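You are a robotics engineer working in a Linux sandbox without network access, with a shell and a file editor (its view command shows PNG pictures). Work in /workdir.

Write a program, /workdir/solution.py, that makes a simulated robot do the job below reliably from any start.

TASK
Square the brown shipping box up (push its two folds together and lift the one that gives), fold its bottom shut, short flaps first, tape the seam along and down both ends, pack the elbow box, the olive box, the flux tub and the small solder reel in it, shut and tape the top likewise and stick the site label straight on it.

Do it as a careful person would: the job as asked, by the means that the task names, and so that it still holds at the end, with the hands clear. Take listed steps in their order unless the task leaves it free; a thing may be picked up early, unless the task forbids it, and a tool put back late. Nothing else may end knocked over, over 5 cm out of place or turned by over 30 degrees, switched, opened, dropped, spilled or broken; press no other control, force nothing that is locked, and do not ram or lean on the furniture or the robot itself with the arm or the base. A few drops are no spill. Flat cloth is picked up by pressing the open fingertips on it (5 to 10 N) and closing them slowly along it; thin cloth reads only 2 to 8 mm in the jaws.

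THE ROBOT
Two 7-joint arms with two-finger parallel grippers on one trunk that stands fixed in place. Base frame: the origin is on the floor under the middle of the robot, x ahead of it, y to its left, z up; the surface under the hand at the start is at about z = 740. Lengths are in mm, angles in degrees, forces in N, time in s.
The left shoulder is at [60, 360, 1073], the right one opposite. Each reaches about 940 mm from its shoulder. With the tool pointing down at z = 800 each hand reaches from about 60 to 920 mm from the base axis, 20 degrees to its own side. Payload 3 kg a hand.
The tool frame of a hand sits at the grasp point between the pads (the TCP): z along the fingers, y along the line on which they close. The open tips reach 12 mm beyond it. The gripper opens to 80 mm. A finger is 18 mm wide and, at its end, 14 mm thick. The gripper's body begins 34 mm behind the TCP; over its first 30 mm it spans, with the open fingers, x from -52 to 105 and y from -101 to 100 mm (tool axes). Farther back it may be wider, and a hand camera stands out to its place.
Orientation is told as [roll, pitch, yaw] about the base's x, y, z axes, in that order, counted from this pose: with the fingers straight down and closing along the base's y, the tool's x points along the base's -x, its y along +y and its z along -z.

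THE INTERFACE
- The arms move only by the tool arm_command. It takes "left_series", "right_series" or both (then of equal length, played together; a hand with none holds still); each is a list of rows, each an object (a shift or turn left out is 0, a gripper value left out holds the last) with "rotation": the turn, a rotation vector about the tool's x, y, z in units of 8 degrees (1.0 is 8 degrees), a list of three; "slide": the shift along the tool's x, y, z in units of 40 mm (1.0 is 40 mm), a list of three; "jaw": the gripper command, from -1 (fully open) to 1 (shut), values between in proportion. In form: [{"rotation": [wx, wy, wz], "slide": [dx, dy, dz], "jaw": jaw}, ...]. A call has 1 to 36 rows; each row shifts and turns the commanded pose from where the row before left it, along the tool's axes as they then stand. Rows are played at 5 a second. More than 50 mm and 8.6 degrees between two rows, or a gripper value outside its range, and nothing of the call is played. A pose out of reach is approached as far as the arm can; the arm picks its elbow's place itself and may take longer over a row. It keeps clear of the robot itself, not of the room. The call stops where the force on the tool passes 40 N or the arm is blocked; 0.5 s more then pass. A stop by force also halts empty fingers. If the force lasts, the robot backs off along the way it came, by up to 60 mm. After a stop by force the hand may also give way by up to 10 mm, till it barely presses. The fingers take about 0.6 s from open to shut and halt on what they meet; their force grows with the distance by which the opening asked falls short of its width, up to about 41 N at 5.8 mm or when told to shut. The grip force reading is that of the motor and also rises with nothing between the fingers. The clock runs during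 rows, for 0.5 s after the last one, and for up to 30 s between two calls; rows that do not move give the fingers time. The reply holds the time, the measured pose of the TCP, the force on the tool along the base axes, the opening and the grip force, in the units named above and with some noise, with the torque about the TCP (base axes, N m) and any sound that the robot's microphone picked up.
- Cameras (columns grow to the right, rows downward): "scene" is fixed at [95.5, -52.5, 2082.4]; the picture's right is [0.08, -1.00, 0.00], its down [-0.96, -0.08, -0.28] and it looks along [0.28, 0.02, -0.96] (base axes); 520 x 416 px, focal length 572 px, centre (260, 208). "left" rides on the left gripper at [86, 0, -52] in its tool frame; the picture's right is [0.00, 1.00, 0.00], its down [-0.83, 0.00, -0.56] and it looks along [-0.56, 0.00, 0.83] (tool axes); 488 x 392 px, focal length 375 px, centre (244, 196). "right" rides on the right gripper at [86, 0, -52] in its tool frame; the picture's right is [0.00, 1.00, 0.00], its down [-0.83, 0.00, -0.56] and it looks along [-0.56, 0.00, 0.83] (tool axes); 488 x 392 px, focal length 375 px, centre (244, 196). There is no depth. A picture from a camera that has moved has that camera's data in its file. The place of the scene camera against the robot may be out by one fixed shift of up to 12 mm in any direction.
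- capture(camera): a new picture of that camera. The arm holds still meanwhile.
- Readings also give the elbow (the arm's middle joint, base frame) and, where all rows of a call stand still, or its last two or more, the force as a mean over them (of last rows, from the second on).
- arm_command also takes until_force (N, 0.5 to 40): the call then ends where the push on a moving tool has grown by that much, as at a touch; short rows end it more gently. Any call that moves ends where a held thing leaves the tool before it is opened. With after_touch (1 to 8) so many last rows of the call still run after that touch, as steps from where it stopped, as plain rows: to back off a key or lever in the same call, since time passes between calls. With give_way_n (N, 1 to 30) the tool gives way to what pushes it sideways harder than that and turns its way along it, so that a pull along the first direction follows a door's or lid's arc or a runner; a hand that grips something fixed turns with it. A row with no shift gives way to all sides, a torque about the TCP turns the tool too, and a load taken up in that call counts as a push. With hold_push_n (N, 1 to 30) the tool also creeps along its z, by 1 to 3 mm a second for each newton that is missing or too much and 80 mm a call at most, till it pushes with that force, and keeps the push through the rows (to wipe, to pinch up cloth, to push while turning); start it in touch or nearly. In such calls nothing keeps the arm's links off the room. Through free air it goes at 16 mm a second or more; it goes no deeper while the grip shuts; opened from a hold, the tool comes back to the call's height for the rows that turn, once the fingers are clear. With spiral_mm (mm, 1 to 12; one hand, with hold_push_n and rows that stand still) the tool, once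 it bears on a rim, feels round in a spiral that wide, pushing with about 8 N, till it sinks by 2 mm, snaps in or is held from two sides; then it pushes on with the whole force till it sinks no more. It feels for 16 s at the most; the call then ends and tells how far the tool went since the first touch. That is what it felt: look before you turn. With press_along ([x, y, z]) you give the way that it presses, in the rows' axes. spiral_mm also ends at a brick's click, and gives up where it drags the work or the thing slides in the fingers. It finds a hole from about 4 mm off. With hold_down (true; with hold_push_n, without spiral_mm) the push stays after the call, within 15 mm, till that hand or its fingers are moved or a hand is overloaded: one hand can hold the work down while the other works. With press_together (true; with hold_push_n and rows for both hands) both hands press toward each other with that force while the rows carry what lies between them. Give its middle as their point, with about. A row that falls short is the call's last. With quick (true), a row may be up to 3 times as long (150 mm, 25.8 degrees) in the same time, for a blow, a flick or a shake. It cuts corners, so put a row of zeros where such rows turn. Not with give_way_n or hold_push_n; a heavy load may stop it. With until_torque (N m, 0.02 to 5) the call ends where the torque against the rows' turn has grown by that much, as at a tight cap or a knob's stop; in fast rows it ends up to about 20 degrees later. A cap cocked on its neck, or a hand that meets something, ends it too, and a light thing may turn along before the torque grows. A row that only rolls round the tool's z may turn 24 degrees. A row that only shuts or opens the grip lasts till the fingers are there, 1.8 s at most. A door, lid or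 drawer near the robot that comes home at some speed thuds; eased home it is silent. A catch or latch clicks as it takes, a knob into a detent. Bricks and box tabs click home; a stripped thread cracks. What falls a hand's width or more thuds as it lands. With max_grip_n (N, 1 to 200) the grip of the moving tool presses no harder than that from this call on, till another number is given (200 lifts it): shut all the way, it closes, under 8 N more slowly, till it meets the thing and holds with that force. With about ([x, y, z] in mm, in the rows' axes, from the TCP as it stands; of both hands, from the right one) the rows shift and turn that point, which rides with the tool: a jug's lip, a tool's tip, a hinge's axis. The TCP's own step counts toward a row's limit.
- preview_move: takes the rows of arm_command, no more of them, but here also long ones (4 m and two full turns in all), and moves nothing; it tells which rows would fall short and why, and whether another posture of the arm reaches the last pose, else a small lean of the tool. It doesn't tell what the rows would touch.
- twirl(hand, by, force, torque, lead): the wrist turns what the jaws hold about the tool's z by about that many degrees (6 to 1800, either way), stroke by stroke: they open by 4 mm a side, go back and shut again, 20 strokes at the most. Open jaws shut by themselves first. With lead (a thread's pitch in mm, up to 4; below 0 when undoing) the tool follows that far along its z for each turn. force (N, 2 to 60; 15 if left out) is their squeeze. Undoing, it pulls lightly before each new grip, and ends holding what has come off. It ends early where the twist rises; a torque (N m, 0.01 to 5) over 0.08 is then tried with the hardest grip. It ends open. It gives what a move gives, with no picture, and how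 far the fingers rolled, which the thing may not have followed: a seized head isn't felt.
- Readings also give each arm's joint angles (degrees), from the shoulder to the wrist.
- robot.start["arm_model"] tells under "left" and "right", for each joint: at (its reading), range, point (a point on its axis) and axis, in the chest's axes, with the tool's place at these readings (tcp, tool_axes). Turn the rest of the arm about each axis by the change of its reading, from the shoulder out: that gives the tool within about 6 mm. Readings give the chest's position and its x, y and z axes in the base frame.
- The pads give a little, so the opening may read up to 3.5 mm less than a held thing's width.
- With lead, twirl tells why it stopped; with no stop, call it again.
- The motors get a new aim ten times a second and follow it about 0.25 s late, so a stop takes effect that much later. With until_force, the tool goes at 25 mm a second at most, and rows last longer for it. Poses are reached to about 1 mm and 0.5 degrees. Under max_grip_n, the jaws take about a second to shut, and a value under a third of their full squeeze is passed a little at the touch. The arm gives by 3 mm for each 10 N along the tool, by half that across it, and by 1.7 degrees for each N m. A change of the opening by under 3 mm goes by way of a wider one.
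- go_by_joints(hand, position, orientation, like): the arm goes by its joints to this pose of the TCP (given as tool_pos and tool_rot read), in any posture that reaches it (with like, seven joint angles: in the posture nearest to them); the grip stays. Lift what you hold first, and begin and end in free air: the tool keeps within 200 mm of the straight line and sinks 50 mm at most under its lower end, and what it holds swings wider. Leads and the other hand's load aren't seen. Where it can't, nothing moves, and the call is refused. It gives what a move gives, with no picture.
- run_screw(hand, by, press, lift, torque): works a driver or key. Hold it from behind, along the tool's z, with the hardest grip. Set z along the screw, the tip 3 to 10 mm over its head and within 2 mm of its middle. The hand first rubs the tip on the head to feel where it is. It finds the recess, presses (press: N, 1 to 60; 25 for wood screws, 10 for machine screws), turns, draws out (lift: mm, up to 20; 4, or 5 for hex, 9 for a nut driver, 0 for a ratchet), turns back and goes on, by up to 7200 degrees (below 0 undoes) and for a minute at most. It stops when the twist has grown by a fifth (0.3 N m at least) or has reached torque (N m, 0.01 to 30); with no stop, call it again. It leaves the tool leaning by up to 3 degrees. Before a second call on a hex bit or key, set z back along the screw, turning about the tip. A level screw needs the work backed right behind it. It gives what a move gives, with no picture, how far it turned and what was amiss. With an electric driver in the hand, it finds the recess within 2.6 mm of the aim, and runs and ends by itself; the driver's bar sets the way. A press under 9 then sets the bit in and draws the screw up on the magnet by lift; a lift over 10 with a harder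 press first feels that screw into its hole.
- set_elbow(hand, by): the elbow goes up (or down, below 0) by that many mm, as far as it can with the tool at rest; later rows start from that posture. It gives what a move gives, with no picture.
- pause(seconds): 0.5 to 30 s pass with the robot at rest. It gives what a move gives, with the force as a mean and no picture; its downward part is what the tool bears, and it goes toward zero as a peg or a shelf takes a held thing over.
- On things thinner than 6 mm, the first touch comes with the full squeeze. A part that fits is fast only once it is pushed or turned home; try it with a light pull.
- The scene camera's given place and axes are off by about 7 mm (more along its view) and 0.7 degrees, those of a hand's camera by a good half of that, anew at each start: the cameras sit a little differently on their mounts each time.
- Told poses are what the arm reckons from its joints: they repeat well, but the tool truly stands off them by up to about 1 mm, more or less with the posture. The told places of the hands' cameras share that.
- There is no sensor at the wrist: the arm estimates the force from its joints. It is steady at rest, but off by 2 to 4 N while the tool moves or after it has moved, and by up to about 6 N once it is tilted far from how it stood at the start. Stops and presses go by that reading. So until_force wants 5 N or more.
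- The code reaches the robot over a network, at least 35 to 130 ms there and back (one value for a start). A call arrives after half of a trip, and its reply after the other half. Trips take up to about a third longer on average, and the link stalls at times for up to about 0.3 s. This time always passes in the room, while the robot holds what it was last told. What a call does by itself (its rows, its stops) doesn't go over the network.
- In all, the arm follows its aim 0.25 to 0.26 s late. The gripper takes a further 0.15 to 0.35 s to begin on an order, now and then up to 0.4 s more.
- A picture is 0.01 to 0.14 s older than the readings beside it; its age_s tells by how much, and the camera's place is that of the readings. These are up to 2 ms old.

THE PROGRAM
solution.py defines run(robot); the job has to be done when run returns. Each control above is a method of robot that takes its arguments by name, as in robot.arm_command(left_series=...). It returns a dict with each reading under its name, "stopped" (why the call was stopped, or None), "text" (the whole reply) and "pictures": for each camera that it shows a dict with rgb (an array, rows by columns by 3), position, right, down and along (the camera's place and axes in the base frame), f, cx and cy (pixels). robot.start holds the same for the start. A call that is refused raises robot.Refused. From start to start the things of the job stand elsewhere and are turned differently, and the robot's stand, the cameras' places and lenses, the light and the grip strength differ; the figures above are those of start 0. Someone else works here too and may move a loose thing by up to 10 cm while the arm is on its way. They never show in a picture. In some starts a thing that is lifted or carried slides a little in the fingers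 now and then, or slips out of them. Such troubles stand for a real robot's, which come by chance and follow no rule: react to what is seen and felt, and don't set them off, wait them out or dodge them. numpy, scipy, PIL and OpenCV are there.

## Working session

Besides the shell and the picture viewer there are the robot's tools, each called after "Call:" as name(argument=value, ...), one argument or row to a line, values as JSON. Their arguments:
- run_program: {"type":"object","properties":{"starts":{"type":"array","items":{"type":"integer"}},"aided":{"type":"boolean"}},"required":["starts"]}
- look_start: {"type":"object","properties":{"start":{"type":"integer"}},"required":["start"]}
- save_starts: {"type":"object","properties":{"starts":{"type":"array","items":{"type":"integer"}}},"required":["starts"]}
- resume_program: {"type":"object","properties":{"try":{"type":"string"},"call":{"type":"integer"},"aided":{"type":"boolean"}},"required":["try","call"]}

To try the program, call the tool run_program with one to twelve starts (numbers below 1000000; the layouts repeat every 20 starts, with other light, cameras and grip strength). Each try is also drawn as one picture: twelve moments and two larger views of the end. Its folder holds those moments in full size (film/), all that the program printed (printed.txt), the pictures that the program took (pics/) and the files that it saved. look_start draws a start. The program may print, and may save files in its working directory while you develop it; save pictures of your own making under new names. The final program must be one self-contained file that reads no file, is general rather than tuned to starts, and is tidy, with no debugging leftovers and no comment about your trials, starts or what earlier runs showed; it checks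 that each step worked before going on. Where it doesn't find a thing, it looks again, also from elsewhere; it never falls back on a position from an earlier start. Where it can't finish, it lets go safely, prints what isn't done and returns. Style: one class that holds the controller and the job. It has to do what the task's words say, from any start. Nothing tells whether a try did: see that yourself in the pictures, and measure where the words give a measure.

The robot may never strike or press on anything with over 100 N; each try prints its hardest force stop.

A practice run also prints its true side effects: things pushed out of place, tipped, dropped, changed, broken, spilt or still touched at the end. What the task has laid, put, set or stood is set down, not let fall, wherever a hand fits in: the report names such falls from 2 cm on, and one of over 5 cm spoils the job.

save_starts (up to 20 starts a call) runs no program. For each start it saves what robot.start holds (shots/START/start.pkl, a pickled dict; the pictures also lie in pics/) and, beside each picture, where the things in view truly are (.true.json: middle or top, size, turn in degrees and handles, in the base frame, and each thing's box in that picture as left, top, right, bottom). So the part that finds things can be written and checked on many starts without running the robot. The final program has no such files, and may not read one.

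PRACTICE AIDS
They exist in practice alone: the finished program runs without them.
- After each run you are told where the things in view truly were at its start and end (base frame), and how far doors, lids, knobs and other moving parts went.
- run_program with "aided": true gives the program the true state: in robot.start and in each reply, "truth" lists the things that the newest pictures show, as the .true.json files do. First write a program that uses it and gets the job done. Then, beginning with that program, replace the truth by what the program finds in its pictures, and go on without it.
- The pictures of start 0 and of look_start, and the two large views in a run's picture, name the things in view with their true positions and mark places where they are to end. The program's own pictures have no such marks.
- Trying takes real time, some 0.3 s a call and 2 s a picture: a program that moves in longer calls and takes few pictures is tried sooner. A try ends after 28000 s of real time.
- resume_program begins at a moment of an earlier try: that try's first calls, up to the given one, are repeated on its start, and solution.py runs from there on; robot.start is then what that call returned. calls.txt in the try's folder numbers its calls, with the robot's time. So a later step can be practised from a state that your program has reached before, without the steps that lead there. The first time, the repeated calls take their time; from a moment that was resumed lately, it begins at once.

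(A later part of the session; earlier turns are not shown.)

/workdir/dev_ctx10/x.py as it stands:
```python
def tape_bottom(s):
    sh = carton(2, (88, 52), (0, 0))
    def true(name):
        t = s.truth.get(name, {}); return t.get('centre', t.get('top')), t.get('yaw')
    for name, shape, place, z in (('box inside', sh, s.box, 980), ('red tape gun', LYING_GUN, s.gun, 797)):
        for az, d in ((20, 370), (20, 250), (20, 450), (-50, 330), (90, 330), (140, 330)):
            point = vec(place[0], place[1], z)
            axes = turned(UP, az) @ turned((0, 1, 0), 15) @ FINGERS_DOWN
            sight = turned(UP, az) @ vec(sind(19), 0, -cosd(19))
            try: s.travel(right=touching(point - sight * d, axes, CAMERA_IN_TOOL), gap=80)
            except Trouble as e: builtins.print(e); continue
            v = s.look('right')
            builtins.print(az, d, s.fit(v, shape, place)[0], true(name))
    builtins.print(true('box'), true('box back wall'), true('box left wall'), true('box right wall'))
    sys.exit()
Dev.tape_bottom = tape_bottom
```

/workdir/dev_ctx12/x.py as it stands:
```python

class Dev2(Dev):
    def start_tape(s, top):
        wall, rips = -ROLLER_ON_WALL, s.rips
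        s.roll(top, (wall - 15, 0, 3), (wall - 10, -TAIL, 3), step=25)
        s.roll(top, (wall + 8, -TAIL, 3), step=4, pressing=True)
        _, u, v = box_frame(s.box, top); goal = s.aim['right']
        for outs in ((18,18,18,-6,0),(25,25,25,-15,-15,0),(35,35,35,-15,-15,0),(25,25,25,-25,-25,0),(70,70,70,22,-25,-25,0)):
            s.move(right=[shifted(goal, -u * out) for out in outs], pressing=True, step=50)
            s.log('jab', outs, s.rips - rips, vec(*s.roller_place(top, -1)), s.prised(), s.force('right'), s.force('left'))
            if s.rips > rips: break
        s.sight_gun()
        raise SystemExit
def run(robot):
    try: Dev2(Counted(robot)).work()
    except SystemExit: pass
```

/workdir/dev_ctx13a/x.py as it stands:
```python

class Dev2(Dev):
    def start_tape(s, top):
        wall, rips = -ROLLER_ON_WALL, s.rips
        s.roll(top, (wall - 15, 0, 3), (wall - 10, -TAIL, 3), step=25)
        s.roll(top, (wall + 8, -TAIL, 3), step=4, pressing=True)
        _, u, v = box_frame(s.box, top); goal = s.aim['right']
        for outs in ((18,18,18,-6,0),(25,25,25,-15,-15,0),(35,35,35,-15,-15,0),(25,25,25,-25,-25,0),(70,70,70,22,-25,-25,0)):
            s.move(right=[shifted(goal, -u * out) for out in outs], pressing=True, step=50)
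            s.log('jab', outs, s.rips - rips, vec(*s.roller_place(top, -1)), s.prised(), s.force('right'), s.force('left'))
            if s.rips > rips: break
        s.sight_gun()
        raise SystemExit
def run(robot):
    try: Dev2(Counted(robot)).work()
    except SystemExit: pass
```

```bash
cd /workdir; cat dev/p3.py
```

```text
    # ---------------------------------------------------------------- taping

    def on_gun_handle(self, tipped, lift=0, reach=GUN_REACH):
        """The right hand on the handle of the gun, which is tipped up on its roller by an angle.

        The hand starts upright and leans to meet the gun, with which it is in line from GUN_IN_LINE on.
        Its camera then faces the side of the roll that is open.
        """
        axes = turned(UP, self.gun[2])
        nose = resting(vec(GUN_ROLLER[0] + ROLLER_RADIUS, GUN_GRIP[1], 0), self.gun_rest) * (1, 1, 0)
        grip = nose + turned((0, 1, 0), tipped) @ vec(-reach - ROLLER_RADIUS, 0, GUN_LEVEL - TABLE)
        lean = np.interp(tipped, (0, GUN_IN_LINE, 90), (0, 90 - GUN_IN_LINE, 0))
        return (vec(self.gun[0], self.gun[1], TABLE + lift) + axes @ grip,
                axes @ turned((0, 1, 0), -lean) @ turned(UP, 180 - self.gun_rest[0]) @ FINGERS_DOWN)

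    def on_resting_gun(self, place, along=-65, flip=0, lift=0):
        """The upright right hand on the handle of the gun as it rests, with its camera towards the end or flipped."""
        axes = turned(UP, place[2])
        spot = resting(vec(along, GUN_GRIP[1], 0), self.gun_rest)
        return vec(place[0], place[1], lift) + axes @ spot, axes @ turned(UP, flip) @ FINGERS_DOWN

    def on_gun_roll(self, place, flip, lift=0, tilt=0):
        """The right hand across the roll of the gun, which stands on edge and is tilted onto its plate by an angle."""
        axes, side = turned(UP, place[2]), np.sign(self.gun_rest[0])
        core, lean = resting(vec(*GUN_CORE[:2], 0), self.gun_rest), turned((0, 1, 0), -self.gun_rest[1] - 8)
        edge, turn = vec(core[0], side * 27, TABLE), turned((1, 0, 0), -side * tilt)
        return (vec(place[0], place[1], lift) + axes @ (edge + turn @ (core + lean @ UP * 40 - edge)),
                axes @ turn @ lean @ turned(UP, flip) @ FINGERS_DOWN)

    def wrist_flips(self, turn=0):
        """The ways round in which the right hand can take the resting gun and turn it by an angle."""
        yaws = {flip: wrap(self.gun[2] + flip - 30) + 30 for flip in (0, 180)}
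        return [flip for flip, yaw in yaws.items() if -110 < min(yaw, yaw + turn) and max(yaw, yaw + turn) < 161]

    def holds_gun(self):
        return 17 < self.opening('right') < 38

    def grip_gun(self, squeeze, width=21):
        self.grip('right', 0, squeeze)
        if not -4 < self.opening('right') - width < 6:
            self.grip('right', min(width + 40, 80))
            raise Trouble('the tape gun was missed')

    def carry_gun(self, goal, along=-65, flip=0):
        """Moves the resting gun to another place, just clear of the table, and turns it there."""
        def above(place, lift, ahead=0):
            position, axes = self.on_resting_gun(place, along + ahead, flip, lift)
            return position, lean @ axes

        lean = self.outward_lean('right', self.on_resting_gun(self.gun, along)[0], 300)
        flat = self.gun_rest in (FACE_UP, FACE_DOWN)
        self.travel(right=above(self.gun, 110 - 40 * flat, 50), height=1000, gap=60)
        self.move(right=[above(self.gun, 80 - 40 * flat), above(self.gun, 0)], step=10)
        self.grip_gun(200, 21 if flat else 30)
        places = (self.gun, np.append(goal[:2], self.gun[2]), goal)
        self.move(right=[above(place, 4) for place in places] + [above(goal, 0)], step=10, turn=4)
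        self.gun = goal
        self.grip('right', 60)
        self.move(right=[above(goal, 80 - 40 * flat), above(goal, 110 - 40 * flat, 50)], step=25)

    def tip_gun_up(self):
        """Lifts the end of the handle in a loose grip till the gun is in line with the fingers, and grips it hard."""
        self.move(right=[self.on_gun_handle(0)], step=20)
        self.grip_gun(15)
        self.move(right=[self.on_gun_handle(angle) for angle in np.linspace(0, GUN_IN_LINE, 15)], pressing=True)
        self.grip('right', 0)
        self.roller_in_tool, self.release = vec(0, 0, GUN_REACH), self.put_gun_back

    def lay_gun_flat(self, height):
        """Takes the gun that stands on edge by its roll, and tilts it onto its plate at its berth."""
        flip = self.wrist_flips()[0]
        goal = self.gun_berth + np.sign(self.gun_rest[0]) * 60 * box_frame(self.gun, 0)[1]
        goal[2] = self.gun[2]
        self.travel(right=self.on_gun_roll(self.gun, flip, 70), gap=80)
        self.move(right=[self.on_gun_roll(self.gun, flip)], step=6, until_force=10)
        self.grip_gun(200, 53)
        self.move(right=[self.on_gun_roll(self.gun, flip, 40)], step=15)
        self.travel(right=self.on_gun_roll(goal, flip, 40), height=height)
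        self.move(right=[self.on_gun_roll(goal, flip, 2, tilt) for tilt in range(0, 51, 10)], step=10, turn=4)
        self.gun = self.gun_berth
        self.grip('right', 80)
        self.withdraw(5, right=-self.aim['right'][1][:, 2] * 50)
        self.withdraw(right=UP * 80)

    def drag_gun(self, shift, turn=0):
        """Shifts and turns the resting gun by that part of its handle at which the hand has most room."""
        roll = resting(GUN_ROLL, self.gun_rest)
        obstacles = [self.box_obstacle(), (outline(roll, self.gun), roll[:, 2].max() - 10)]

        def room(grip):
            return min(self.clearance(self.on_resting_gun(self.gun, *grip), 60, obstacles), 12)

        grips = [(along, flip) for along in (-65, -95, -125) for flip in self.wrist_flips(turn)]
        self.carry_gun(self.gun + np.append(shift, turn), *max(grips, key=room))

    def recover_gun(self):
        """Finds the gun and, if it has fallen, brings it back to its berth and lays it face up."""
        for _ in range(8):
            self.find_gun()
            way_back, turn = (self.gun_berth - self.gun)[:2], wrap(self.gun_berth[2] - self.gun[2])
            astray = np.linalg.norm(way_back) > 120 or abs(turn) > 35
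            if self.gun_rest == FACE_UP and not astray:
                return
            flat, side = self.gun_rest in (FACE_UP, FACE_DOWN), np.sign(self.gun[1] - self.box[1])
            past_box = self.gun[1] < self.box[1] - HALF_U - 40
            poses = [self.on_gun_handle(angle) for angle in (0, 20, 40)] if flat else [self.on_gun_roll(self.gun, 0)]
            cramped = min(self.clearance(pose, 60, [self.box_obstacle()]) for pose in poses) < 10
            if flat and astray and past_box:
                self.drag_gun(way_back, np.clip(turn, -90, 90))
            elif cramped or (flat and astray and side < 0):
                self.drag_gun((0, side * 80))
            elif flat:
                self.travel(right=self.on_gun_handle(0, 70), gap=60)
                self.tip_gun_up()
                self.put_gun_back(1100 if past_box else 1300)
            else:
                self.lay_gun_flat(900 if past_box else 1100)
        raise Trouble('the tape gun could not be laid straight')

    def gun_lies_well(self, place, margin=0):
        """Whether a place for the gun suits the arm that picks it up and leaves room for the work on the box."""
        grip = outline(np.array([GUN_GRIP]), place)[0]
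        return (math.dist(grip, SHOULDER['right']) > NEAREST_GRIP + margin and -35 < place[2] < 12
                and all(depth_in(self.elbow_room, point) < -margin for point in outline(GUN_BODY, place)))

    def ready_gun(self):
        """Finds the gun and, unless it lies well, carries it to the nearest free place that does."""
        self.recover_gun()
        if self.gun_lies_well(self.gun):
            return
        covered = outline(GUN_BODY, self.gun)

        def cost(place):
            points = [(x, y, TABLE) for x, y in outline(GUN_BODY, place) if depth_in(covered, (x, y)) < -30]
            table = self.sample(self.view['colours']['table'], np.reshape(points, (-1, 3)))
            return math.hypot(*(place - self.gun_home)[:2] * (2, 1)) + 40 * np.sum(table < 0)

        places = [vec(self.gun_home[0] + dx, self.gun_home[1] + dy, np.clip(self.gun_home[2], -25, 5))
                  for dx in (-20, 0, 20, 40) for dy in range(0, -200, -10)]
        places = [place for place in places if self.gun_lies_well(place, 10)]
        if not places:
            raise Trouble('there is no room for the tape gun')
        self.carry_gun(min(places, key=cost))
        self.find_gun()

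    def take_gun(self):
        """Picks the gun up, so that it hangs in line with the fingers, and measures it."""
        self.ready_gun()
        self.gun_berth = self.gun
        self.reach('right', self.on_gun_handle(0, 260, GUN_REACH - 70), ELBOW_WIDE)
        self.move(right=[self.on_gun_handle(0, 70, GUN_REACH - 70)], gap=60)
        if not self.still_there('right', LYING_GUN, self.gun):
            raise Trouble('the tape gun has been moved')
        self.tip_gun_up()
        upright = shifted(self.on_gun_handle(90), -110 * box_frame(self.gun, 0)[2])
        self.move(right=[self.on_gun_handle(GUN_IN_LINE, 15), shifted(upright, UP * 12)], step=25)
        if self.attempt(right=[shifted(upright, -UP * 20)], step=2, until_force=6):
            raise Trouble('the tape gun did not touch the table')
        reach = self.pose('right')[0][2] - TABLE - ROLLER_RADIUS
        self.move(right=[shifted(upright, UP * 60)], step=20)
        self.sight_gun(reach)

    def sight_gun(self, reach=None):
        """Measures by the red core of its roll how the gun sits in the fingers.

        The first time, its reach from the fingers to the roller's axis has to be given.
        """
        view = self.look('right')
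        position, axes = self.pose('right')
        self.handle_width = self.opening('right')
        mask = cv2.morphologyEx((view['colours']['red'] > 0).astype(np.uint8), cv2.MORPH_CLOSE, np.ones((3, 3)))
        for border in cv2.findContours(mask, cv2.RETR_EXTERNAL, cv2.CHAIN_APPROX_NONE)[0]:
            left, top, width, height = cv2.boundingRect(border)
            if 95 < width < 190 and 20 < height < 110 and 60 < left < 190 and top > 0:
                break
        else:
            raise Trouble('the tape gun sits askew in the fingers')
        middle, size, _ = cv2.fitEllipse(border)
        eye = (view['position'] - position) @ axes
        ray = view['axes'] @ np.append(middle - view['middle'], view['focal']) @ axes / max(size)
        core_to_roller = vec(*GUN_ROLLER) - GUN_CORE
        if reach is not None:
            self.core_size = (reach - core_to_roller[0] - eye[2]) / ray[2]
        core = eye + ray * self.core_size
        core[1] = GUN_GRIP[1] - GUN_CORE[1]
        self.gun_in_tool = turned((0, 1, 0), math.degrees(math.atan2(core[0] - GUN_CORE[2], core[2]))) @ GUN_HANGING
        self.roller_in_tool = core + self.gun_in_tool @ core_to_roller

    def put_gun_back(self, height=1100):
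        """Stands the gun on its roller at its berth and lays it down in a loose grip."""
        if not self.holds_gun():
            return
        self.gun, self.gun_rest, reach = self.gun_berth, FACE_UP, self.roller_in_tool[2]
        self.travel(right=self.on_gun_handle(GUN_IN_LINE, 25, reach), height=height)
        self.attempt(right=[self.on_gun_handle(GUN_IN_LINE, -3, reach)], step=4, until_force=6)
        self.grip('right', 0, 15)
        self.move(right=[self.on_gun_handle(angle, 0, reach) for angle in np.linspace(GUN_IN_LINE - 3, 0, 18)])
        self.grip('right', 60)
        self.release = None
        self.move(right=[self.on_gun_handle(0, 70, reach - 70)], step=25)

    def on_roller(self, top, along, height, lean=0, across=0):
        """The right hand that puts the axis of the gun's roller at a place by the box's top."""
        middle, u, v = box_frame(self.box, top)
        nose, back = u * sind(lean) - UP * cosd(lean), -u * cosd(lean) - UP * sind(lean)
        axes = np.column_stack([nose, back, np.cross(nose, back)]) @ self.gun_in_tool.T
        return touching(middle + u * along + UP * height + v * across, axes, self.roller_in_tool)

    def on_seam(self, top, height, back=0):
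        """The open left hand with a finger on each long flap, leaning away from where the tape starts."""
        middle, u, v = box_frame(self.box, top + height)
        along = (u * cosd(125) + v * sind(125)) * sind(47) - UP * cosd(47)
        return touching(middle + u * (40 - back / 3) - v * back, tool_axes(along, UP), (-9, 0, 12))

    def on_left_end(self, top, height):
        """The open left hand on the top at its left end, a finger on each side of the tape."""
        middle, u, _ = box_frame(self.box, top + height)
        return touching(middle - u * 85, tool_axes(u * sind(30) - UP * cosd(30), -u), (9, 0, 12))

    def roll(self, top, *places, **options):
        self.move(right=[self.on_roller(top, *place) for place in places], **options)

    def roller_lift(self):
        """How far the arm has given way upwards at the roller."""
        (position, axes), (aim, aimed_axes) = self.pose('right'), self.aim['right']
        return (position - aim + (axes - aimed_axes) @ self.roller_in_tool)[2]

    def prised(self):
        """The angle by which the gun has tilted in the fingers, as told by how far it has prised them open."""
        return max(self.opening('right') - self.handle_width, 0) / GAP_PER_DEGREE

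    def roller_place(self, top, side):
        """Where the roller truly is, along the seam and in height, while it bears on the wall at one side."""
        middle, u, v = box_frame(self.box, top)
        position, axes = self.pose('right')
        tilt = abs(side) * PADS_GIVE + self.prised()
        roller = position + turned(v, -side * tilt) @ axes @ self.roller_in_tool - middle
        return roller @ u, roller[2]

    def bear_on_wall(self, top, side, height, push):
        """Goes to a height on an end wall while pushing so much deeper.

        The fingers cannot hold much against the gun's long lever. On the left wall the hand leans to make up
        for what they yield; on the right wall the gun lies level, and a weak grip jabs it so that its mass helps.
        """
        middle, u, v = box_frame(self.box, top)
        along, now = self.roller_place(top, side)
        position, axes = self.aim['right']
        nose, roller = axes @ self.gun_in_tool[:, 0], middle + u * along + UP * now
        lean = END_LEAN if side > 0 else max(3, self.prised() - 6)
        turn = turned(v, math.degrees(math.atan2(nose @ u, -nose[2])) - lean)
        goal = roller + turn @ (position - roller) + UP * (height - now) - side * push * u, turn @ axes
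        if side > 0 and (self.readings['right_finger_force'] < WEAK_GRIP or self.prised() > 2):
            self.move(right=[shifted(goal, u * out) for out in (18, 18, 18, -6, 0)], pressing=True)
        else:
            self.move(right=[goal], step=4, pressing=True)

    def stick_on_wall(self, top, side, height, push, rips):
        """Pushes the roller deeper step by step, till the tape has been heard more than so many times."""
        unloaded = self.force('right')
        self.bear_on_wall(top, side, height, push)
        while (self.rips <= rips and self.prised() < MOST_PRISED and abs(self.force('right') - unloaded)[1] < 9
               and side * self.roller_place(top, side)[0] > ROLLER_ON_WALL - 15):
            self.bear_on_wall(top, side, height, push)

    def jab_left_wall(self, top, height):
        """Strikes the roller on the left wall till the tape is heard; each blow lets the gun slide down a little."""
        rips = self.rips
        for _ in range(3):
            self.roll(top, *((depth - ROLLER_ON_WALL, height, 3) for depth in (-11, -11, -11, 38, 8)),
                      step=100, pressing=True, quick=True)
            self.roller_in_tool[2] += JAB_SLIDE
            if self.rips > rips:
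                break

    def sight_seam(self, top):
        """Corrects the place of the box by its seam, which shows as a dark line in one picture with the gun."""
        self.sight_gun()
        middle, u, v = box_frame(self.box, top - 1)
        pivot = middle - u * 66

        def darkness(line):
            across, turn = line
            points = pivot + v * across + np.outer(np.arange(-45, 46, 3), turned(UP, turn) @ u)
            on, *beside = (self.sample(self.view['brightness'], points + v * aside) for aside in (0, -3, 3))
            return np.clip(np.min(beside, 0) - on, -0.3, 0.3).mean()

        lines = [(across, turn) for across in np.arange(-24, 24, 0.5) for turn in np.arange(-6, 6, 0.5)]
        across, turn = max(lines, key=darkness)
        if darkness((across, turn)) > 0.03:
            self.box = np.append((pivot + v * across + turned(UP, turn) @ u * 66)[:2], self.box[2] + turn)

    def start_tape(self, top):
        """Presses the tape on the left wall and rolls it up onto the top, while the left hand holds the flaps shut."""
        wall, rips = -ROLLER_ON_WALL, self.rips
        self.roll(top, (wall - 15, 0, 3), (wall - 10, -TAIL, 3), step=25)
        feeble = self.readings['right_finger_force'] < FEEBLE_GRIP
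        if feeble:
            self.jab_left_wall(top, -TAIL)
        else:
            self.roll(top, (wall + 8, -TAIL, 3), step=4, pressing=True)
            self.stick_on_wall(top, -1, -TAIL, 6, rips)
        if self.rips == rips:
            raise Trouble('the tape does not stick')
        if feeble:
            self.roll(top, (wall + 8, -10, 3), step=8, pressing=True)
            self.jab_left_wall(top, -10)
        else:
            self.bear_on_wall(top, -1, -28, 5)
            self.stick_on_wall(top, -1, -6, 4, self.rips)
        wall = max(wall, self.roller_place(top, -1)[0])
        self.roll(top, (wall + 4, -5), (wall + 4, 30), step=8, pressing=True)
        landing = wall + 30 + GUN_REACH * sind(self.prised())
        self.roll(top, (landing, 30), (landing, 24), step=8, pressing=True)
        for height in range(21, 0, -3):
            self.roll(top, (landing, height), step=3, pressing=True)
            if self.roller_lift() > 3:
                break
        else:
            raise Trouble('the tape gun did not get onto the top')
        self.roller_in_tool[2] += self.roller_place(top, 0)[1] - ROLLER_RADIUS - 0.5

    def tape_seam(self, top):
        """Rolls along the seam with the handle about above the roller, so that the push does not tilt the gun."""
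        self.roll(top, (-60, 8, -5), (0, 7.5, -10), (60, 7, -15), step=10, pressing=True)
        behind = 60 - self.roller_place(top, -1)[0]
        self.roll(top, (102 + behind, 6, -18), step=10, pressing=True)

    def end_tape(self, top):
        """Rolls the tape over the right edge and down the wall, and cuts it by raising the gun's handle."""
        wall = ROLLER_ON_WALL
        self.roll(top, (HALF_U + 6, 7, -18), (wall + 6, 11, -18), step=4, pressing=True)
        self.roll(top, (wall + 10, 10, -40), (wall + 10, 2, END_LEAN), step=10, turn=4)
        self.bear_on_wall(top, 1, -12, 2)
        self.stick_on_wall(top, 1, -28, 3, self.rips)
        self.stick_on_wall(top, 1, -TAIL - 2, 2, self.rips)
        wall = self.roller_place(top, 1)[0]
        self.roll(top, (wall - 8, -TAIL, -41), step=6, turn=3, pressing=True)
        self.roll(top, (wall + 65, -TAIL, -37), step=10, pressing=True)

    def run_tape(self, top):
        """Rolls the tape up the left wall, along the seam and down the right wall, and cuts it there."""
        ready = self.on_roller(top, 350, 110, 0, 25)
        self.move(right=[(np.append((self.pose('right')[0][:2] + ready[0][:2]) / 2, 1230), self.aim['right'][1]), ready])
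        self.travel(left=self.on_seam(top, 70, 110), height=top + 130, gap=80)
        self.swing('left', self.on_seam(top, 70, 110), like=ELBOW_BACK)
        self.move([self.on_seam(top, 45, 110)])
        self.release = lambda: self.break_off_taping(top)
        self.roll(top, (220, 85, -20, 25), (-ROLLER_ON_WALL - 25, 85, -20, 25), (-ROLLER_ON_WALL - 25, 40))
        self.move([self.on_seam(top, 70, 60), self.on_seam(top, 70)], step=30)
        self.move([self.on_seam(top, 20), self.on_seam(top, -8)], step=10)
        self.sight_seam(top)
        self.start_tape(top)
        self.move([self.on_seam(top, 25), self.on_seam(top, 25, 110)], step=20)
        self.tape_seam(top)
        self.move([self.on_seam(top, 60, 150), shifted(self.on_left_end(top, 60), vec(-100, 60, 0)),
                   self.on_left_end(top, 30), self.on_left_end(top, 10)])
        self.move([self.on_left_end(top, -5.5)], step=2)
        self.end_tape(top)
        self.roll(top, (ROLLER_ON_WALL + 120, 20, -20))
        self.release = self.put_gun_back
        self.move([self.on_left_end(top, 40)], step=20)
        self.go_home('left')

    def break_off_taping(self, top):
        """Takes the gun off the box while that is still held, then the left hand, and puts the gun back."""
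        side = np.sign(self.roller_place(top, 0)[0])
        _, u, v = box_frame(self.box, top)
        if self.roller_place(top, 0)[1] < 5:
            self.withdraw(8, right=u * side * (30 + GUN_REACH * sind(self.prised()) * (side < 0)))
        self.withdraw(right=UP * max(40 - self.roller_place(top, 0)[1], 0))
        if self.pose('left')[0][2] < top + 50:
            self.withdraw(left=UP * (top + 80 - self.pose('left')[0][2]))
            self.withdraw(left=-v * 110 - u * 40)
        along = self.roller_place(top, 0)[0]
        self.attempt(right=[self.on_roller(top, min(along, 220), 95, -20, 25), self.on_roller(top, 220, 95, -20, 25),
                            self.on_roller(top, 300, 95, -10)])
        self.release = self.put_gun_back
        self.put_gun_back()

    def tape_holds(self, top):
        """Looks from both ends whether the tape runs along the whole seam and down both walls."""
        middle, u, v = box_frame(self.box, top)
        seam = [middle + u * along for along in range(-105, 106, 15)]
        along_seam, down_walls = [], []
        self.go_home('right')
        for hand, side in zip(HANDS, (-1, 1)):
            axes = tool_axes(-UP * cosd(12) - side * u * sind(12), side * u)
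            self.travel(**{hand: touching(middle + side * u * 300 + UP * 200, axes, CAMERA_IN_TOOL)}, gap=80)
            view = self.look(hand)
            points = np.array(seam + [middle + side * u * HALF_U - UP * depth for depth in (12, 22, 32)])
            on, *beside = (self.sample(view['warmth'], points + v * across) for across in (0, -55, 55))
            taped = on - np.mean(beside, 0) > 0.25
            along_seam.append(taped[:len(seam)])
            down_walls.append(taped[len(seam):])
        self.go_home()
        return np.any(along_seam, 0).all() and np.all(down_walls)

    def tape(self, top, folded, shut):
        if self.find_box(folded, shut) and self.tape_holds(top):
            return
        self.take_gun()
        self.run_tape(top)
        self.put_gun_back()
        self.expect_box(shut, folded)
        if not self.tape_holds(top):
            raise Trouble('the tape does not run the whole way')

    def tape_bottom(self):
        self.tape(TOP_INVERTED, carton(2, (88, 52), (0, 0)), carton(2, (90, 90), (0, 0)))
        self.recover_gun()
        self.go_home()

    def tape_top(self):
        self.tape(TOP_UPRIGHT, carton(0, (90, 90), (88, 52)), carton(0, (90, 90), (90, 90)))

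    def return_gun(self):
        """Brings the gun back to its own place, if it had to be moved to be picked up."""
        self.recover_gun()
        if math.dist(self.gun[:2], self.gun_home[:2]) > 28 or abs(wrap(self.gun[2] - self.gun_home[2])) > 15:
            self.carry_gun(self.gun_home)
            self.find_gun()
        self.go_home()
```

```bash
cd /workdir; cat dev/p4.py dev/p5.py dev/p9.py; cat dev/x.py dev/x2.py; cat dev/harness.py
```

```text
    # ---------------------------------------------------------------- packing

    def spread_flaps(self):
        """Bends the long flaps outwards, to make way for the hand."""
        self.find_box(carton(0, (90, 90), (0, 0)), carton(0, (90, 90), (0, SPREAD)))
        self.travel(*self.on_long_flaps(RIM_UPRIGHT, 10, 50, True), gap=0)
        self.move_both([self.on_long_flaps(RIM_UPRIGHT, angle, 0, True) for angle in (10, 0, -15, -30, -45)], step=15)
        self.pause(5)
        self.move_both([self.on_long_flaps(RIM_UPRIGHT, 0, 0, True), self.on_long_flaps(RIM_UPRIGHT, 0, 60, True)],
                       step=20)

    def grasp(self, name, offset):
        """The pose and opening for taking an item that leave the hand most room, and the width gripped."""
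        length, width, height = ITEMS[name][:3]
        place = self.items[name]
        obstacles = self.obstacles(but=name) + [self.box_obstacle(spread=32)]
        options = []
        for turn in range(0, 360, 15 if length == width else 90 if length < 60 else 180):
            yaw = wrap(place[2] + turn + 90) - 90
            across = width if turn % 180 == 0 else length
            for depth in (21, 16, 12):
                top = vec(place[0], place[1], TRAY_FLOOR + height)
                pose = touching(top, turned(UP, yaw) @ FINGERS_DOWN, (offset, 0, 12 - depth))
                room = self.clearance(pose, across + 20, obstacles)
                merit = min(room, 10) + depth / 3 - abs(yaw + 70) / 100 - 20 * (not -235 < yaw < 50)
                options.append((merit, len(options), pose, across))
        return max(options)[2:]

    def over_item(self, pose, lift):
        return pose[0] + UP * lift, self.outward_lean('left', pose[0], 370, min(lift / 50, 1)) @ pose[1]

    def pick(self, name, offset):
        """Takes an item with its middle so far from the fingers' line, and returns the pose and the width gripped."""
        for _ in range(3):
            self.find_item(name)
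            pose, width = self.grasp(name, offset)
            self.travel(left=self.over_item(pose, 110), height=1000, gap=80)
            if self.still_there('left', item_top(name), self.items[name]):
                break
        self.move([self.over_item(pose, 35)], step=25, gap=width + 20)
        if not self.attempt([pose], step=5, until_force=8):
            raise Trouble(f'the fingers came down on the {name}')
        self.grip('left', 0, 30)
        if abs(self.opening('left') - width) > 6:
            self.grip('left', width + 20)
            raise Trouble(f'the {name} was missed')
        self.release = lambda: self.put_item_back(pose, width)
        self.move([self.over_item(pose, 50)], step=20)
        return pose, width

    def put_item_back(self, pose, width):
        if self.opening('left') > width - 10:
            self.travel(left=self.over_item(pose, 50), height=pose[0][2] + 205)
            self.attempt([shifted(pose, -UP * 3)], step=4, until_force=6)
            self.grip('left', width + 20)
            self.move([self.over_item(pose, 50)], step=20)

    def pack(self, name):
        if name not in self.items:
            return
        across, base = ITEMS[name][4:]
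        self.go_home()
        self.find_box(carton(0, (90, 90), (0, SPREAD)))
        self.go_home('right')
        hand_across = across if base else np.clip(across, -26, 26)
        pose, width = self.pick(name, -abs(across - hand_across))
        level = TABLE + CARD + (ITEMS[base][2] if base else 0)
        middle, _, v = box_frame(self.box, pose[0][2] + level - TRAY_FLOOR)
        goal = middle + v * hand_across, tool_axes(-UP, -v * np.sign(across))
        self.travel(left=shifted(goal, UP * (RIM_UPRIGHT + FLAP + 15 - level)), height=pose[0][2] + 205)
        self.raise_elbow('left', 1280)
        self.move([shifted(goal, UP * 25)], step=20)
        if self.attempt([shifted(goal, -UP * 10)], step=2, until_force=6):
            raise Trouble(f'the {name} found nothing to stand on')
        if self.pose('left')[0][2] > goal[0][2] + 18:
            raise Trouble(f'the {name} did not get down into the box')
        self.grip('left', width + 18)
        self.release = None
        del self.items[name]
        self.move([shifted(goal, UP * 60), shifted(goal, UP * (RIM_UPRIGHT + FLAP - level))], step=30)

    def fold_top(self):
        shapes = [carton(0, (90, 90), flaps) for flaps in ((0, SPREAD), (88, 0), (88, 52))]
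        self.go_home()
        if self.find_box(*shapes) < 2:
            self.fold_flaps(RIM_UPRIGHT, SPREAD)
            self.expect_box(*shapes[::-1])

    # ---------------------------------------------------------------- labelling

    def on_label(self, back, up):
        """The right hand, one finger above the other, at the end of the label that juts out of the feeder."""
        middle, u, v = box_frame(self.label, LABEL_LEVEL + up)
        return touching(middle + v * (17 - LABEL_LENGTH / 2 - back),
                        tool_axes(v * cosd(35) - UP * sind(35), -u), (0, 0, 12))

    def laying_label(self, slope, tilt, free_length, back=0, up=0):
        """The right hand with the label, which slopes down to where its far end belongs on the near flap."""
        middle, u, v = box_frame(self.box, TOP_UPRIGHT + 2 + up)
        far_end = middle + v * LABEL_ACROSS + u * (LABEL_LENGTH / 2 + 5 - back)
        return touching(far_end + free_length * (UP * sind(slope) - u * cosd(slope)),
                        tool_axes(u * cosd(tilt) - UP * sind(tilt), v), (0, 0, 12))

    def stick_label(self):
        """Peels the label off the feeder and lays it on the near flap, far end first."""
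        self.go_home()
        self.find_box(carton(0, (90, 90), (90, 90)))
        self.go_home('right')
        self.find_label()
        self.travel(left=(vec(*HOME['left']) + (-50, 180, 0), FINGERS_DOWN))
        self.travel(right=(vec(520, -100, 1100), FINGERS_DOWN), gap=30)
        self.swing('right', (vec(520, -50, 1080), self.on_label(0, 0)[1]), like=REACHING_AHEAD)
        self.move(right=[self.on_label(40, 150), self.on_label(40, 30)], step=30)
        self.move(right=[self.on_label(25, 2), self.on_label(0, 2), self.on_label(-2, 11)], step=8)
        self.grip('right', 0)
        self.move(right=[self.on_label(0, 30), self.on_label(5, 60), self.on_label(20, 110)], step=5)
        self.travel(right=self.laying_label(44, 35, 97, up=25), height=980)
        arc = ((44, 35, 97), (36, 40, 96), (28, 45, 95), (20, 50, 95), (13, 54, 94), (8, 56, 93))
        self.move(right=[self.laying_label(*stage) for stage in arc], step=3, turn=2)
        self.move(right=[self.laying_label(*arc[-1], -4, 4)], step=4, gap=12)
        self.pause(0.5)
        self.move(right=[self.laying_label(*arc[-1], *away) for away in ((10, 8), (25, 15), (45, 40))], step=4)
        self.press_label(self.check_label())

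    def check_label(self):
        middle, _, v = box_frame(self.box, TOP_UPRIGHT)
        expected = middle + v * LABEL_ACROSS
        self.travel(right=self.viewpoint('right', expected, 330), gap=42)
        place, match = self.fit(self.look('right'), label_sheet(TOP_UPRIGHT), (*expected[:2], self.box[2] + 90))
        if match < 0.5:
            raise Trouble('the label is not on the box')
        return place - (0, 0, 90)

    def press_label(self, place):
        """Presses the label down with both fingertips, spot by spot."""
        middle, u, v = box_frame(place, TOP_UPRIGHT + 12)
        axes = tool_axes(-UP, -v)
        self.travel(right=(middle + UP * 12, axes), gap=42)
        self.attempt(right=[(middle - UP * 8, axes)], step=2, until_force=6)
        middle[2] = self.pose('right')[0][2]
        for across in (0, -24, 24):
            spots = [middle + v * across + u * along for along in (21, 7, -7, -21)]
            self.move(right=[(middle + UP * 6, axes)] + [(spot + UP * height, axes) for spot in spots
                                                         for height in (6, 3, 1, -1, -3, -5, -5, -5, 6, 6)], step=25)
        self.move(right=[shifted(self.aim['right'], UP * 60)])
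        self.check_label()

    # ---------------------------------------------------------------- the job

    def steps(self):
        return [('find the things', self.survey),
                ('square the box up', self.square_up),
                ('turn its bottom up', lambda: self.quarter_turn(1, self.work_place)),
                ('fold its bottom shut', self.fold_bottom),
                ('tape its bottom', self.tape_bottom),
                ('turn it on its side', lambda: self.quarter_turn(2, self.lying_place)),
                ('turn it upright', lambda: self.quarter_turn(3, self.work_place)),
                ('spread its flaps', self.spread_flaps),
                *((f'pack the {name}', lambda name=name: self.pack(name)) for name in ITEMS),
                ('fold its top shut', self.fold_top),
                ('tape its top', self.tape_top),
                ('stick the label on', self.stick_label),
                ('return the tape gun', self.return_gun)]

    def succeeds(self, action):
        try:
            action()
        except (Trouble, self.robot.Refused) as trouble:
            print(f'Trouble: {trouble}')
            return False
        return True

    def persist(self, step):
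        """Does a step, and after trouble lets go and begins it again, which starts with a new look."""
        for _ in range(ATTEMPTS):
            if self.succeeds(step):
                return True
            if not (self.succeeds(self.let_go) or self.succeeds(self.let_go)):
                break
        return False

    def work(self):
        steps = self.steps()
        for number, (_, step) in enumerate(steps):
            if not self.persist(step):
                print('Not done:', ', '.join(name for name, _ in steps[number:]))
                return
        print('The box is packed, taped and labelled.')


def run(robot):
    Packer(robot).work()
def bench(s):
    s.gun_berth=s.gun; s.lost_at=None
    top=TOP_UPRIGHT; rng=np.random.default_rng(SEED)
    s.find_box(carton(0,(90,90),(88,52)))
    for k in range(N):
        print('--- drop',k)
        if not s.persist(s.take_gun): break
        ready=s.on_roller(top,350,110,0,25)
        way=[(np.append((s.pose('right')[0][:2]+ready[0][:2])/2,1230),s.aim['right'][1]),ready]
        kind=rng.integers(3)
        if kind==0: s.move(right=[shifted(s.aim['right'],UP*rng.uniform(0,100))],gap=None); s.attempt(right=[shifted(s.aim['right'],vec(20,0,40))],gap=60)
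        elif kind==1: s.move(right=way[:1]); s.attempt(right=way[1:],gap=60)
        else: s.move(right=way); s.attempt(right=[s.on_roller(top,rng.uniform(280,400),rng.uniform(0,100),rng.uniform(-25,10),25)]); s.grip('right',60)
        s.pause(2); s.lost_at=s.pose('right')[0]; s.release=None; s.let_go()
        ok=s.persist(s.recover_gun); print('RECOVERED' if ok else 'FAILED',kind,s.gun,s.gun_berth)
        if not ok: break
        s.find_box(carton(0,(90,90),(88,52)))
    print('DONE')
SEED=3; N=8
Dev.steps=lambda s: [('b',lambda: bench(s))]*14
def bench2(s):
    s.gun_berth=vec(497,-530,5); s.lost_at=vec(600,-560,0); s.release=None; s.go_home()
    ok=s.persist(s.recover_gun); print('RECOVERED' if ok else 'FAILED',s.gun,s.gun_berth)
    if ok: bench(s)
Dev.steps=lambda s: [('b',lambda: bench2(s))]*14

# ======== development harness ========
import pickle, base64, sys, traceback
np.set_printoptions(suppress=True, precision=1, linewidth=200)
class Counted:
    def __init__(s, r): s.r = r; s.n = 0; s.start = r.start; s.Refused = r.Refused
    def __getattr__(s, k):
        def f(**kw):
            s.n += 1; return getattr(s.r, k)(**kw)
        return f
class Dev(Packer):
    truth = {}
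    def heard(self): return ' '.join(line for line in self.readings['text'].splitlines() if line.startswith('heard'))
    def where(s): return [f'{f.name}:{f.lineno}' for f in traceback.extract_stack() if f.name not in ('where', 'roll', 'attempt', 'move', 'move_both', 'note', 'log')][-1]
    def log(s, *a): print(f'[{s.robot.n} {s.where()}]', *a)
    def note(s, reply):
        super().note(reply)
        for l in reply['text'].splitlines():
            if (l.startswith('heard') and 'rip' not in l) or 'leant' in l or 'out of reach' in l: s.log(l[:260])
        if reply.get('stopped'): s.log('STOP', reply['stopped'].replace('the force on the tool changed by as much as was asked; the commanded pose now l', 'touch#').split('#')[0][:110], s.pose('left')[0], s.pose('right')[0])
        for h in HANDS:
            q = np.array(reply.get(h + '_joint angles', [0, 0, 0, 90, 0, 90, 0]))
            m = np.minimum(q - vec(-164, -99, -164, 6, -164, -33, -209), vec(164, 99, 164, 174, 164, 179, 119) - q).min()
            if m < 8 and np.abs(q - getattr(s, 'q' + h, 0)).max() > 8: s.log('LIMIT', h, q); setattr(s, 'q' + h, q)
        if 'out of reach' in reply['text'] or VERBOSE > 1: s.log(*[vec(*reply[h + k]).round().astype(int) for h in HANDS for k in ('_tool_pos', '_joint angles', '_elbow')])
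        return reply
    def attempt(s, *a, **k):
        r = super().attempt(*a, **k)
        if k.get('pressing') and VERBOSE and 'tape' not in s.where() and 'wall' not in s.where(): s.log('F', s.force('left'), s.force('right'), s.opening('left'), s.opening('right'))
        return r
    def swing(s, h, *a, **k):
        q = vec(*s.readings[h + '_joint angles']); super().swing(h, *a, **k); s.log('swing', h, q.round(), vec(*s.readings[h + '_joint angles']).round())
    def capture(s, hand):
        r = s.robot.capture(camera=hand); s.truth = {t['name'].replace('brown shipping ', ''): t for t in r.get('truth') or []}
        return r['pictures'][hand]
    def find(s, name, *a, **k):
        p = super().find(name, *a, **k); T = s.truth
        ang = ' '.join(''.join(w[0] for w in k.split()[1:]) + '=%.0f' % v['now'] for k, v in sorted(T.items()) if 'now' in v and abs(v['now']) > 0.6) if name == 'box' else ''
        t = T.get({'box': 'box inside', 'label': 'site label', 'tape gun': 'red tape gun'}.get(name, name), {})
        print(f'[{s.robot.n}] found', name, *p, *(['true', t.get('top', t.get('centre')), t.get('yaw'), ang] if t else [])); return p
    def sight_gun(s, reach=None):
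        super().sight_gun(reach); s.log('gun reach', reach and round(reach, 1), s.roller_in_tool, 'grip', s.readings['right_finger_force'])
    def sight_seam(s, top):
        b = s.box; super().sight_seam(top); s.log('seam', s.box - b, 'true', s.truth.get('box inside', {}).get('top'), s.box)
    def align_camera(s, h, *a):
        super().align_camera(h, *a); s.log('aligned', h, np.degrees(s.sight_error[h]).round(2))
    def still_there(s, hand, shape, place):
        r = super().still_there(hand, shape, place); t, c = s.agreement(s.view, shape, place); p = s.fit(s.view, shape, place)[0]
        s.log('still' if r else 'MOVED', 'match %.2f gain %.2f' % (t / max(c, 1), (s.agreement(s.view, shape, p)[0] - t) / max(c, 1)), p - place)
        return r
    def succeeds(s, action):
        try: action()
        except (Trouble, s.robot.Refused) as e:
            print('TROUBLE', f'[{s.robot.n}]', str(e)[:110], *[f'{f.name}:{f.lineno}' for f in traceback.extract_tb(e.__traceback__) if f.name not in ('<lambda>', 'move', 'move_both', 'attempt', 'roll')][1:]); return False
        return True
    def check_label(s):
        r = super().check_label(); s.log('label', r, s.box, s.truth.get('site label')); return r
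    def roll(s, top, *places, **k):
        super().roll(top, *places, **k)
        position, axes = s.pose('right'); m, u, v = box_frame(s.box, top); q = position + axes @ s.roller_in_tool - m
        s.log('roller', vec(*places[-1]), vec(q @ u, q[2], q @ v), s.opening('right'), s.force('right'), s.force('left'), s.heard()[7:])
    def bear_on_wall(s, top, side, *a):
        r = super().bear_on_wall(top, side, *a); s.log('   wall', a, vec(*s.roller_place(top, side)), 'pry %.1f' % s.prised(), s.force('right'), s.heard()[7:]); return r
    def work(s):
        steps = s.steps(); first = 0
        if STATE:
            first, s.robot.n, state = pickle.loads(base64.b64decode(STATE)); s.__dict__.update(state); s.release = None
        for i, (name, step) in list(enumerate(steps + [('end', None)]))[first:]:
            state = {k: v for k, v in s.__dict__.items() if k not in ('robot', 'readings', 'truth', 'view')}
            pickle.dump((i, s.robot.n, state), open(f'state{i}.pkl', 'wb'))
            if step is None or i > LAST: print('DONE'); break
            print(f'== {i} {name} (call {s.robot.n})')
            if not s.persist(step): print('GAVE UP', name); return
            if i == 0: print('box', s.box, 'gun', s.gun, 'label', s.label, 'work', s.work_place, 'mount', *s.mount_error.values())
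import builtins
LOG = open('log.txt', 'w')
def print(*a):
    builtins.print(*a, file=LOG, flush=True)
    if str(a[0]).startswith(('TROUBLE', 'DONE', 'GAVE')): builtins.print(*a)
def run(robot):
    Dev(Counted(robot)).work()
```

```bash
cd /workdir; cat dev/p2.py
```

```text
    # ---------------------------------------------------------------- squaring and turning the box

    @staticmethod
    def on_folds(place, opened, lift, squeeze, leans, slope=None):
        """Both hands at the two folds of the tube.

        Its wall creases are opened by an angle, its lower crease is lifted off the table, and its lower
        long wall has a slope (by default the one that keeps the folds level). Once the tube is open, that
        crease stays in one place, since it would jam if it had to slide on the table.
        """
        middle, u, _ = box_frame(place, TABLE + 4 + lift)
        if slope is None:
            slope = math.degrees(math.atan2(SHORT * sind(opened), LONG + SHORT * cosd(opened)))
        left = LONG * (-u * cosd(slope) + UP * sind(slope))
        right = SHORT * (u * cosd(opened - slope) + UP * sind(opened - slope))
        crease = middle + u * np.interp(opened, (30, 85), (-(left + right) @ u / 2, 108))
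        inward = squeeze - 3 * sind(min(opened, 90))
        deep = np.interp(opened, (10, 30, 60, 120), (4, 3, 3, -6))
        return (touching(crease + left + u * inward, tool_axes(u * sind(leans[0]) - UP * cosd(leans[0]), -u),
                         (-9, 0, 10)),
                touching(crease + right - u * inward, tool_axes(-u * sind(leans[1]) - UP * cosd(leans[1]), u),
                         (-9, 0, deep)))

    def make_room(self):
        """Moves the gun and slides the flat box aside, as far as that is needed for the hands to fit beside it."""
        tray = np.append(np.mean(list(self.items.values()), 0)[:2], self.items['olive box'][2])
        obstacles = self.obstacles() + [(outline(block([-108, 108], [-108, 108], [0]), tray), TRAY_RIM)]
        way = box_frame((0, 0, min(self.box[2], 0)), 0)[1]
        for shift in range(0, 61, 10):
            goal = self.box + way * shift
            if self.clearance(self.on_folds(goal, 2, 0, -5, (0, -8), 0)[0], 50, obstacles) > 3:
                break
        self.lying_place = vec(self.work_place[0], np.clip(goal[1], -240, -130), 0)
        self.elbow_room = np.vstack([outline(block([-136, 136], [-212, 0], [0]), goal),
                                     outline(block([-105, 105], [-255], [0]), goal),
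                                     outline(block([-110, 110], [-260], [0]), self.lying_place)])
        self.ready_gun()
        if shift:
            above = vec(self.box[0], self.box[1], TABLE + 40), turned(UP, self.box[2] + 90) @ FINGERS_DOWN
            self.travel(right=above, gap=50)
            self.attempt(right=[shifted(above, -UP * 30)], step=3, until_force=6)
            pressed = shifted(self.pose('right'), -UP * 2)
            self.move(right=[pressed, shifted(pressed, way * (shift + 3))], step=4)
            self.move(right=[shifted(self.aim['right'], UP * 40)], step=10, pressing=True)

    def part_hands(self):
        """Sets down the box that is held between the hands."""
        self.attempt(*([shifted(self.pose(hand), -UP * 40)] for hand in HANDS), step=2, until_force=6)
        self.withdraw(5, left=vec(0, 22, 3), right=vec(0, -22, 3))

    def square_up(self):
        """Squeezes the flat box open between its folds, overbends its creases and lays it down square."""
        self.go_home('left')
        if self.find_box(FLAT_BOX, carton(1, (0, 0), (0, 0)), distance=480):
            return
        self.make_room()
        self.find_box(FLAT_BOX, distance=480)
        flat = self.box

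        def held_flat(lift, squeeze):
            return self.on_folds(flat, 2, lift, squeeze, (0, -8), None if lift else 0)

        def opening(angle):
            place = flat + (self.lying_place - flat) * np.clip((angle - 25) / 55, 0, 1)
            leans = (max(np.interp(angle, (20, 80), (0, 22)), 1.05 * angle - 95),
                     np.interp(angle, (20, 60, 100), (-8, 8, 0)))
            return self.on_folds(place, angle, np.interp(angle, (10, 45, 80, 100), (45, 25, 20, 2)),
                                 np.interp(angle, (60, 100), (4, 1)), leans)

        beside = held_flat(0, -6)
        self.travel(*(shifted(pose, UP * 110) for pose in beside), gap=50)
        if not self.still_there('right', FLAT_BOX, flat):
            raise Trouble('the box has been moved')
        self.move_both([[shifted(pose, UP * 50) for pose in beside]], step=25)
        self.move_both([[shifted(pose, UP * 6) for pose in beside]], step=4, until_force=10)
        if not self.attempt(*([pose] for pose in beside), step=1, until_force=10):
            if self.pose('left')[0][2] > beside[0][0][2] + 2.5:
                raise Trouble('the fingers did not get down beside the box')
        self.release = self.part_hands
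        self.move_both([held_flat(0, 1.5)], step=4, pressing=True)
        self.move_both([held_flat(45, 1.5), held_flat(45, 3), held_flat(45, 4)], step=10, pressing=True)
        self.move_both([opening(angle) for angle in np.arange(4, 131, 3)], pressing=True)
        self.pause(8)
        laying = ((130, 44, 41, 0), (115, 40, 40, 0), (100, 34, 40, -5), (90, 26, 38, -10), (87, 16, 36, -10),
                  (86, 9, 34, -10), (85, 4, 28, -10))
        self.move_both([self.on_folds(self.lying_place, angle, 1, 2, leans, slope)
                        for angle, slope, *leans in laying], step=10, pressing=True)
        apart = vec(0, 15, 6)
        self.move([shifted(self.aim['left'], apart), shifted(self.aim['left'], vec(0, 20, 200))],
                  [shifted(self.aim['right'], vec(0, -30, 6)), shifted(self.aim['right'], vec(0, -40, 60))],
                  step=15, pressing=True)
        self.box, self.release = self.lying_place, None
        self.go_home('left')
        self.expect_box(carton(1, (0, 0), (0, 0)), FLAT_BOX)

    @staticmethod
    def on_end_walls(quarters, place, angle, lift, half):
        """Both hands at the end walls of the box, which is rolled on by an angle from so many quarter turns."""
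        bottom, spot, first, leans, _ = TURNS[quarters]
        corners = np.vstack(carton(quarters, bottom, (0, 0))['brown'])
        corners -= UP * corners[:4, 2].mean()
        roll = turned((0, 1, 0), angle)
        middle, u, v = box_frame(place, TABLE + lift - (corners @ roll.T)[:, 2].min())
        across, _, high = roll @ vec(spot[0], 0, spot[1])
        camera_side = UP * cosd(first - angle) - v * sind(first - angle)
        lean = np.interp(angle, (0, 90), leans)
        return [touching(middle + v * across + UP * high - side * u * half,
                         tool_axes(side * u * cosd(lean) - camera_side * sind(lean), camera_side), (9, 0, 12))
                for side in (1, -1)]

    def quarter_turn(self, quarters, goal):
        """Clamps the box by its end walls and rolls it a quarter turn away from the robot onto a new place.

        The hands rise as they clamp: a tube that leans grows taller as it is squared, and would jam on the table.
        """
        bottom, *_, gap = TURNS[quarters]
        before, after = carton(quarters, bottom, (0, 0)), carton(quarters + 1, bottom, (0, 0))
        if self.find_box(before, after):
            return
        start = self.box

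        def clamp(angle, lift, half):
            place = start + (goal - start) * np.clip((angle - 15) / 65, 0, 1)
            return self.on_end_walls(quarters, place, angle, lift, half)

        tight = HALF_U - 9
        for hand, pose in zip(HANDS, clamp(0, 220, 170)):
            self.reach(hand, pose, CLAMPING[hand])
        self.move_both([clamp(0, 100, 150), clamp(0, 0, 150)], step=30, gap=gap)
        self.raise_elbow('left', 1310)
        self.move_both([clamp(0, 0, HALF_U + 10)], step=10)
        self.release = self.part_hands
        self.move_both([clamp(0, 3, HALF_U), clamp(0, 9, HALF_U - 4), clamp(0, 16, tight)], step=3, pressing=True)
        self.move_both([clamp(angle, 20, tight) for angle in range(0, 91, 5)], step=20, pressing=True)
        self.move_both([clamp(90, -1, tight)], step=5, pressing=True)
        self.pause(2)
        self.move_both([clamp(90, -1, HALF_U + 4)], step=3, pressing=True)
        self.box, self.release = goal, None
        self.move_both([clamp(90, 0, 140), clamp(90, 130, 160)], step=25)
        self.go_home()
        self.expect_box(after, before)

    # ---------------------------------------------------------------- flaps

    def on_short_flaps(self, rim, angle, lift=0):
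        """Both open hands with their inner fingers on the short flaps, their cameras clear of the long ones."""
        middle, u, v = box_frame(self.box, rim - 4)
        radius = np.interp(angle, (0, 15, 90, 105), (75, 72, 36, 34))
        inward = radius * sind(angle) - CARD * cosd(angle) - np.interp(angle, (80, 100), (7, -7))
        height = radius * cosd(angle) + CARD * sind(angle) + lift
        return [touching(middle - side * u * (LONG / 2 - inward) + UP * height,
                         tool_axes(-UP, -v * cosd(12) - side * u * sind(12)), (0, -side * 47, 12)) for side in (1, -1)]

    def on_long_flaps(self, rim, angle, lift=0, inside=False):
        """Both shut hands on the long flaps, the left one on the near flap."""
        middle, u, v = box_frame(self.box, rim)
        radius = np.interp(angle, (0, 90), (72, 60))
        inward = radius * sind(angle) + (12 if inside else -12 - CARD * cosd(angle))
        height = radius * cosd(angle) + (0 if inside else CARD * sind(angle)) + lift
        return [touching(middle - side * (v * (SHORT / 2 - inward) + u * (45 + lift / 2)) + UP * height,
                         tool_axes(side * u * sind(20) - UP * cosd(20), -side * u), (9, 0, 12)) for side in (1, -1)]

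    def fold_flaps(self, rim, long_flaps_at):
        """Overbends the short flaps so that they stay down, then folds the long ones over them."""
        for overbend in (156, 162, 166):
            self.travel(*self.on_short_flaps(rim, -15, 50), gap=80)
            self.move_both([self.on_short_flaps(rim, -15)], step=25)
            self.move_both([self.on_short_flaps(rim, angle) for angle in [*range(0, 150, 15), overbend]],
                           step=15, pressing=True)
            self.pause(10)
            self.move_both([self.on_short_flaps(rim, 125), self.on_short_flaps(rim, 90, 10),
                            self.on_short_flaps(rim, 90, 130)], step=25, pressing=True)
            first = long_flaps_at - 14
            self.travel(*self.on_long_flaps(rim, first, 50), gap=0)
            self.move_both([self.on_long_flaps(rim, angle) for angle in np.arange(first, 1, 7)], step=20)
            if self.attempt(*zip(*(self.on_long_flaps(rim, angle) for angle in (10, 20, 30, 40))),
                            pressing=True, until_force=15):
                break
            self.move_both([self.on_long_flaps(rim, first), self.on_long_flaps(rim, first, 60)], step=20)
        else:
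            raise Trouble('the long flaps catch on the short ones')
        self.move_both([self.on_long_flaps(rim, angle) for angle in (50, 60, 75, 88, 93)], step=15, pressing=True)
        self.pause(10)
        self.move_both([self.on_long_flaps(rim, 60), self.on_long_flaps(rim, 30), self.on_long_flaps(rim, 20, 60)],
                       step=20, pressing=True)
        self.go_home()

    def fold_bottom(self):
        shapes = [carton(2, flaps, (0, 0)) for flaps in ((0, 0), (88, 0), (88, 52))]
        if self.find_box(*shapes) < 2:
            self.fold_flaps(RIM_INVERTED, 0)
            self.expect_box(*shapes[::-1])
```

```bash
cd /workdir; mkdir -p dev_ctx14a && cp dev/p*.py dev_ctx14a/; tail -5 runs/113_start166/calls.txt | cut -c1-150; cat dev/x.py dev/x2.py > dev/x3.py; X=dev/x3.py ./b.sh 13 109_start166 13
```

```text
548 1328.7 s arm_command
549 1333.3 s go_by_joints
550 1334.1 s arm_command
551 1336.8 s go_by_joints
552 1337.6 s go_by_joints
runs/109_start166/state13.pkl call 276
```

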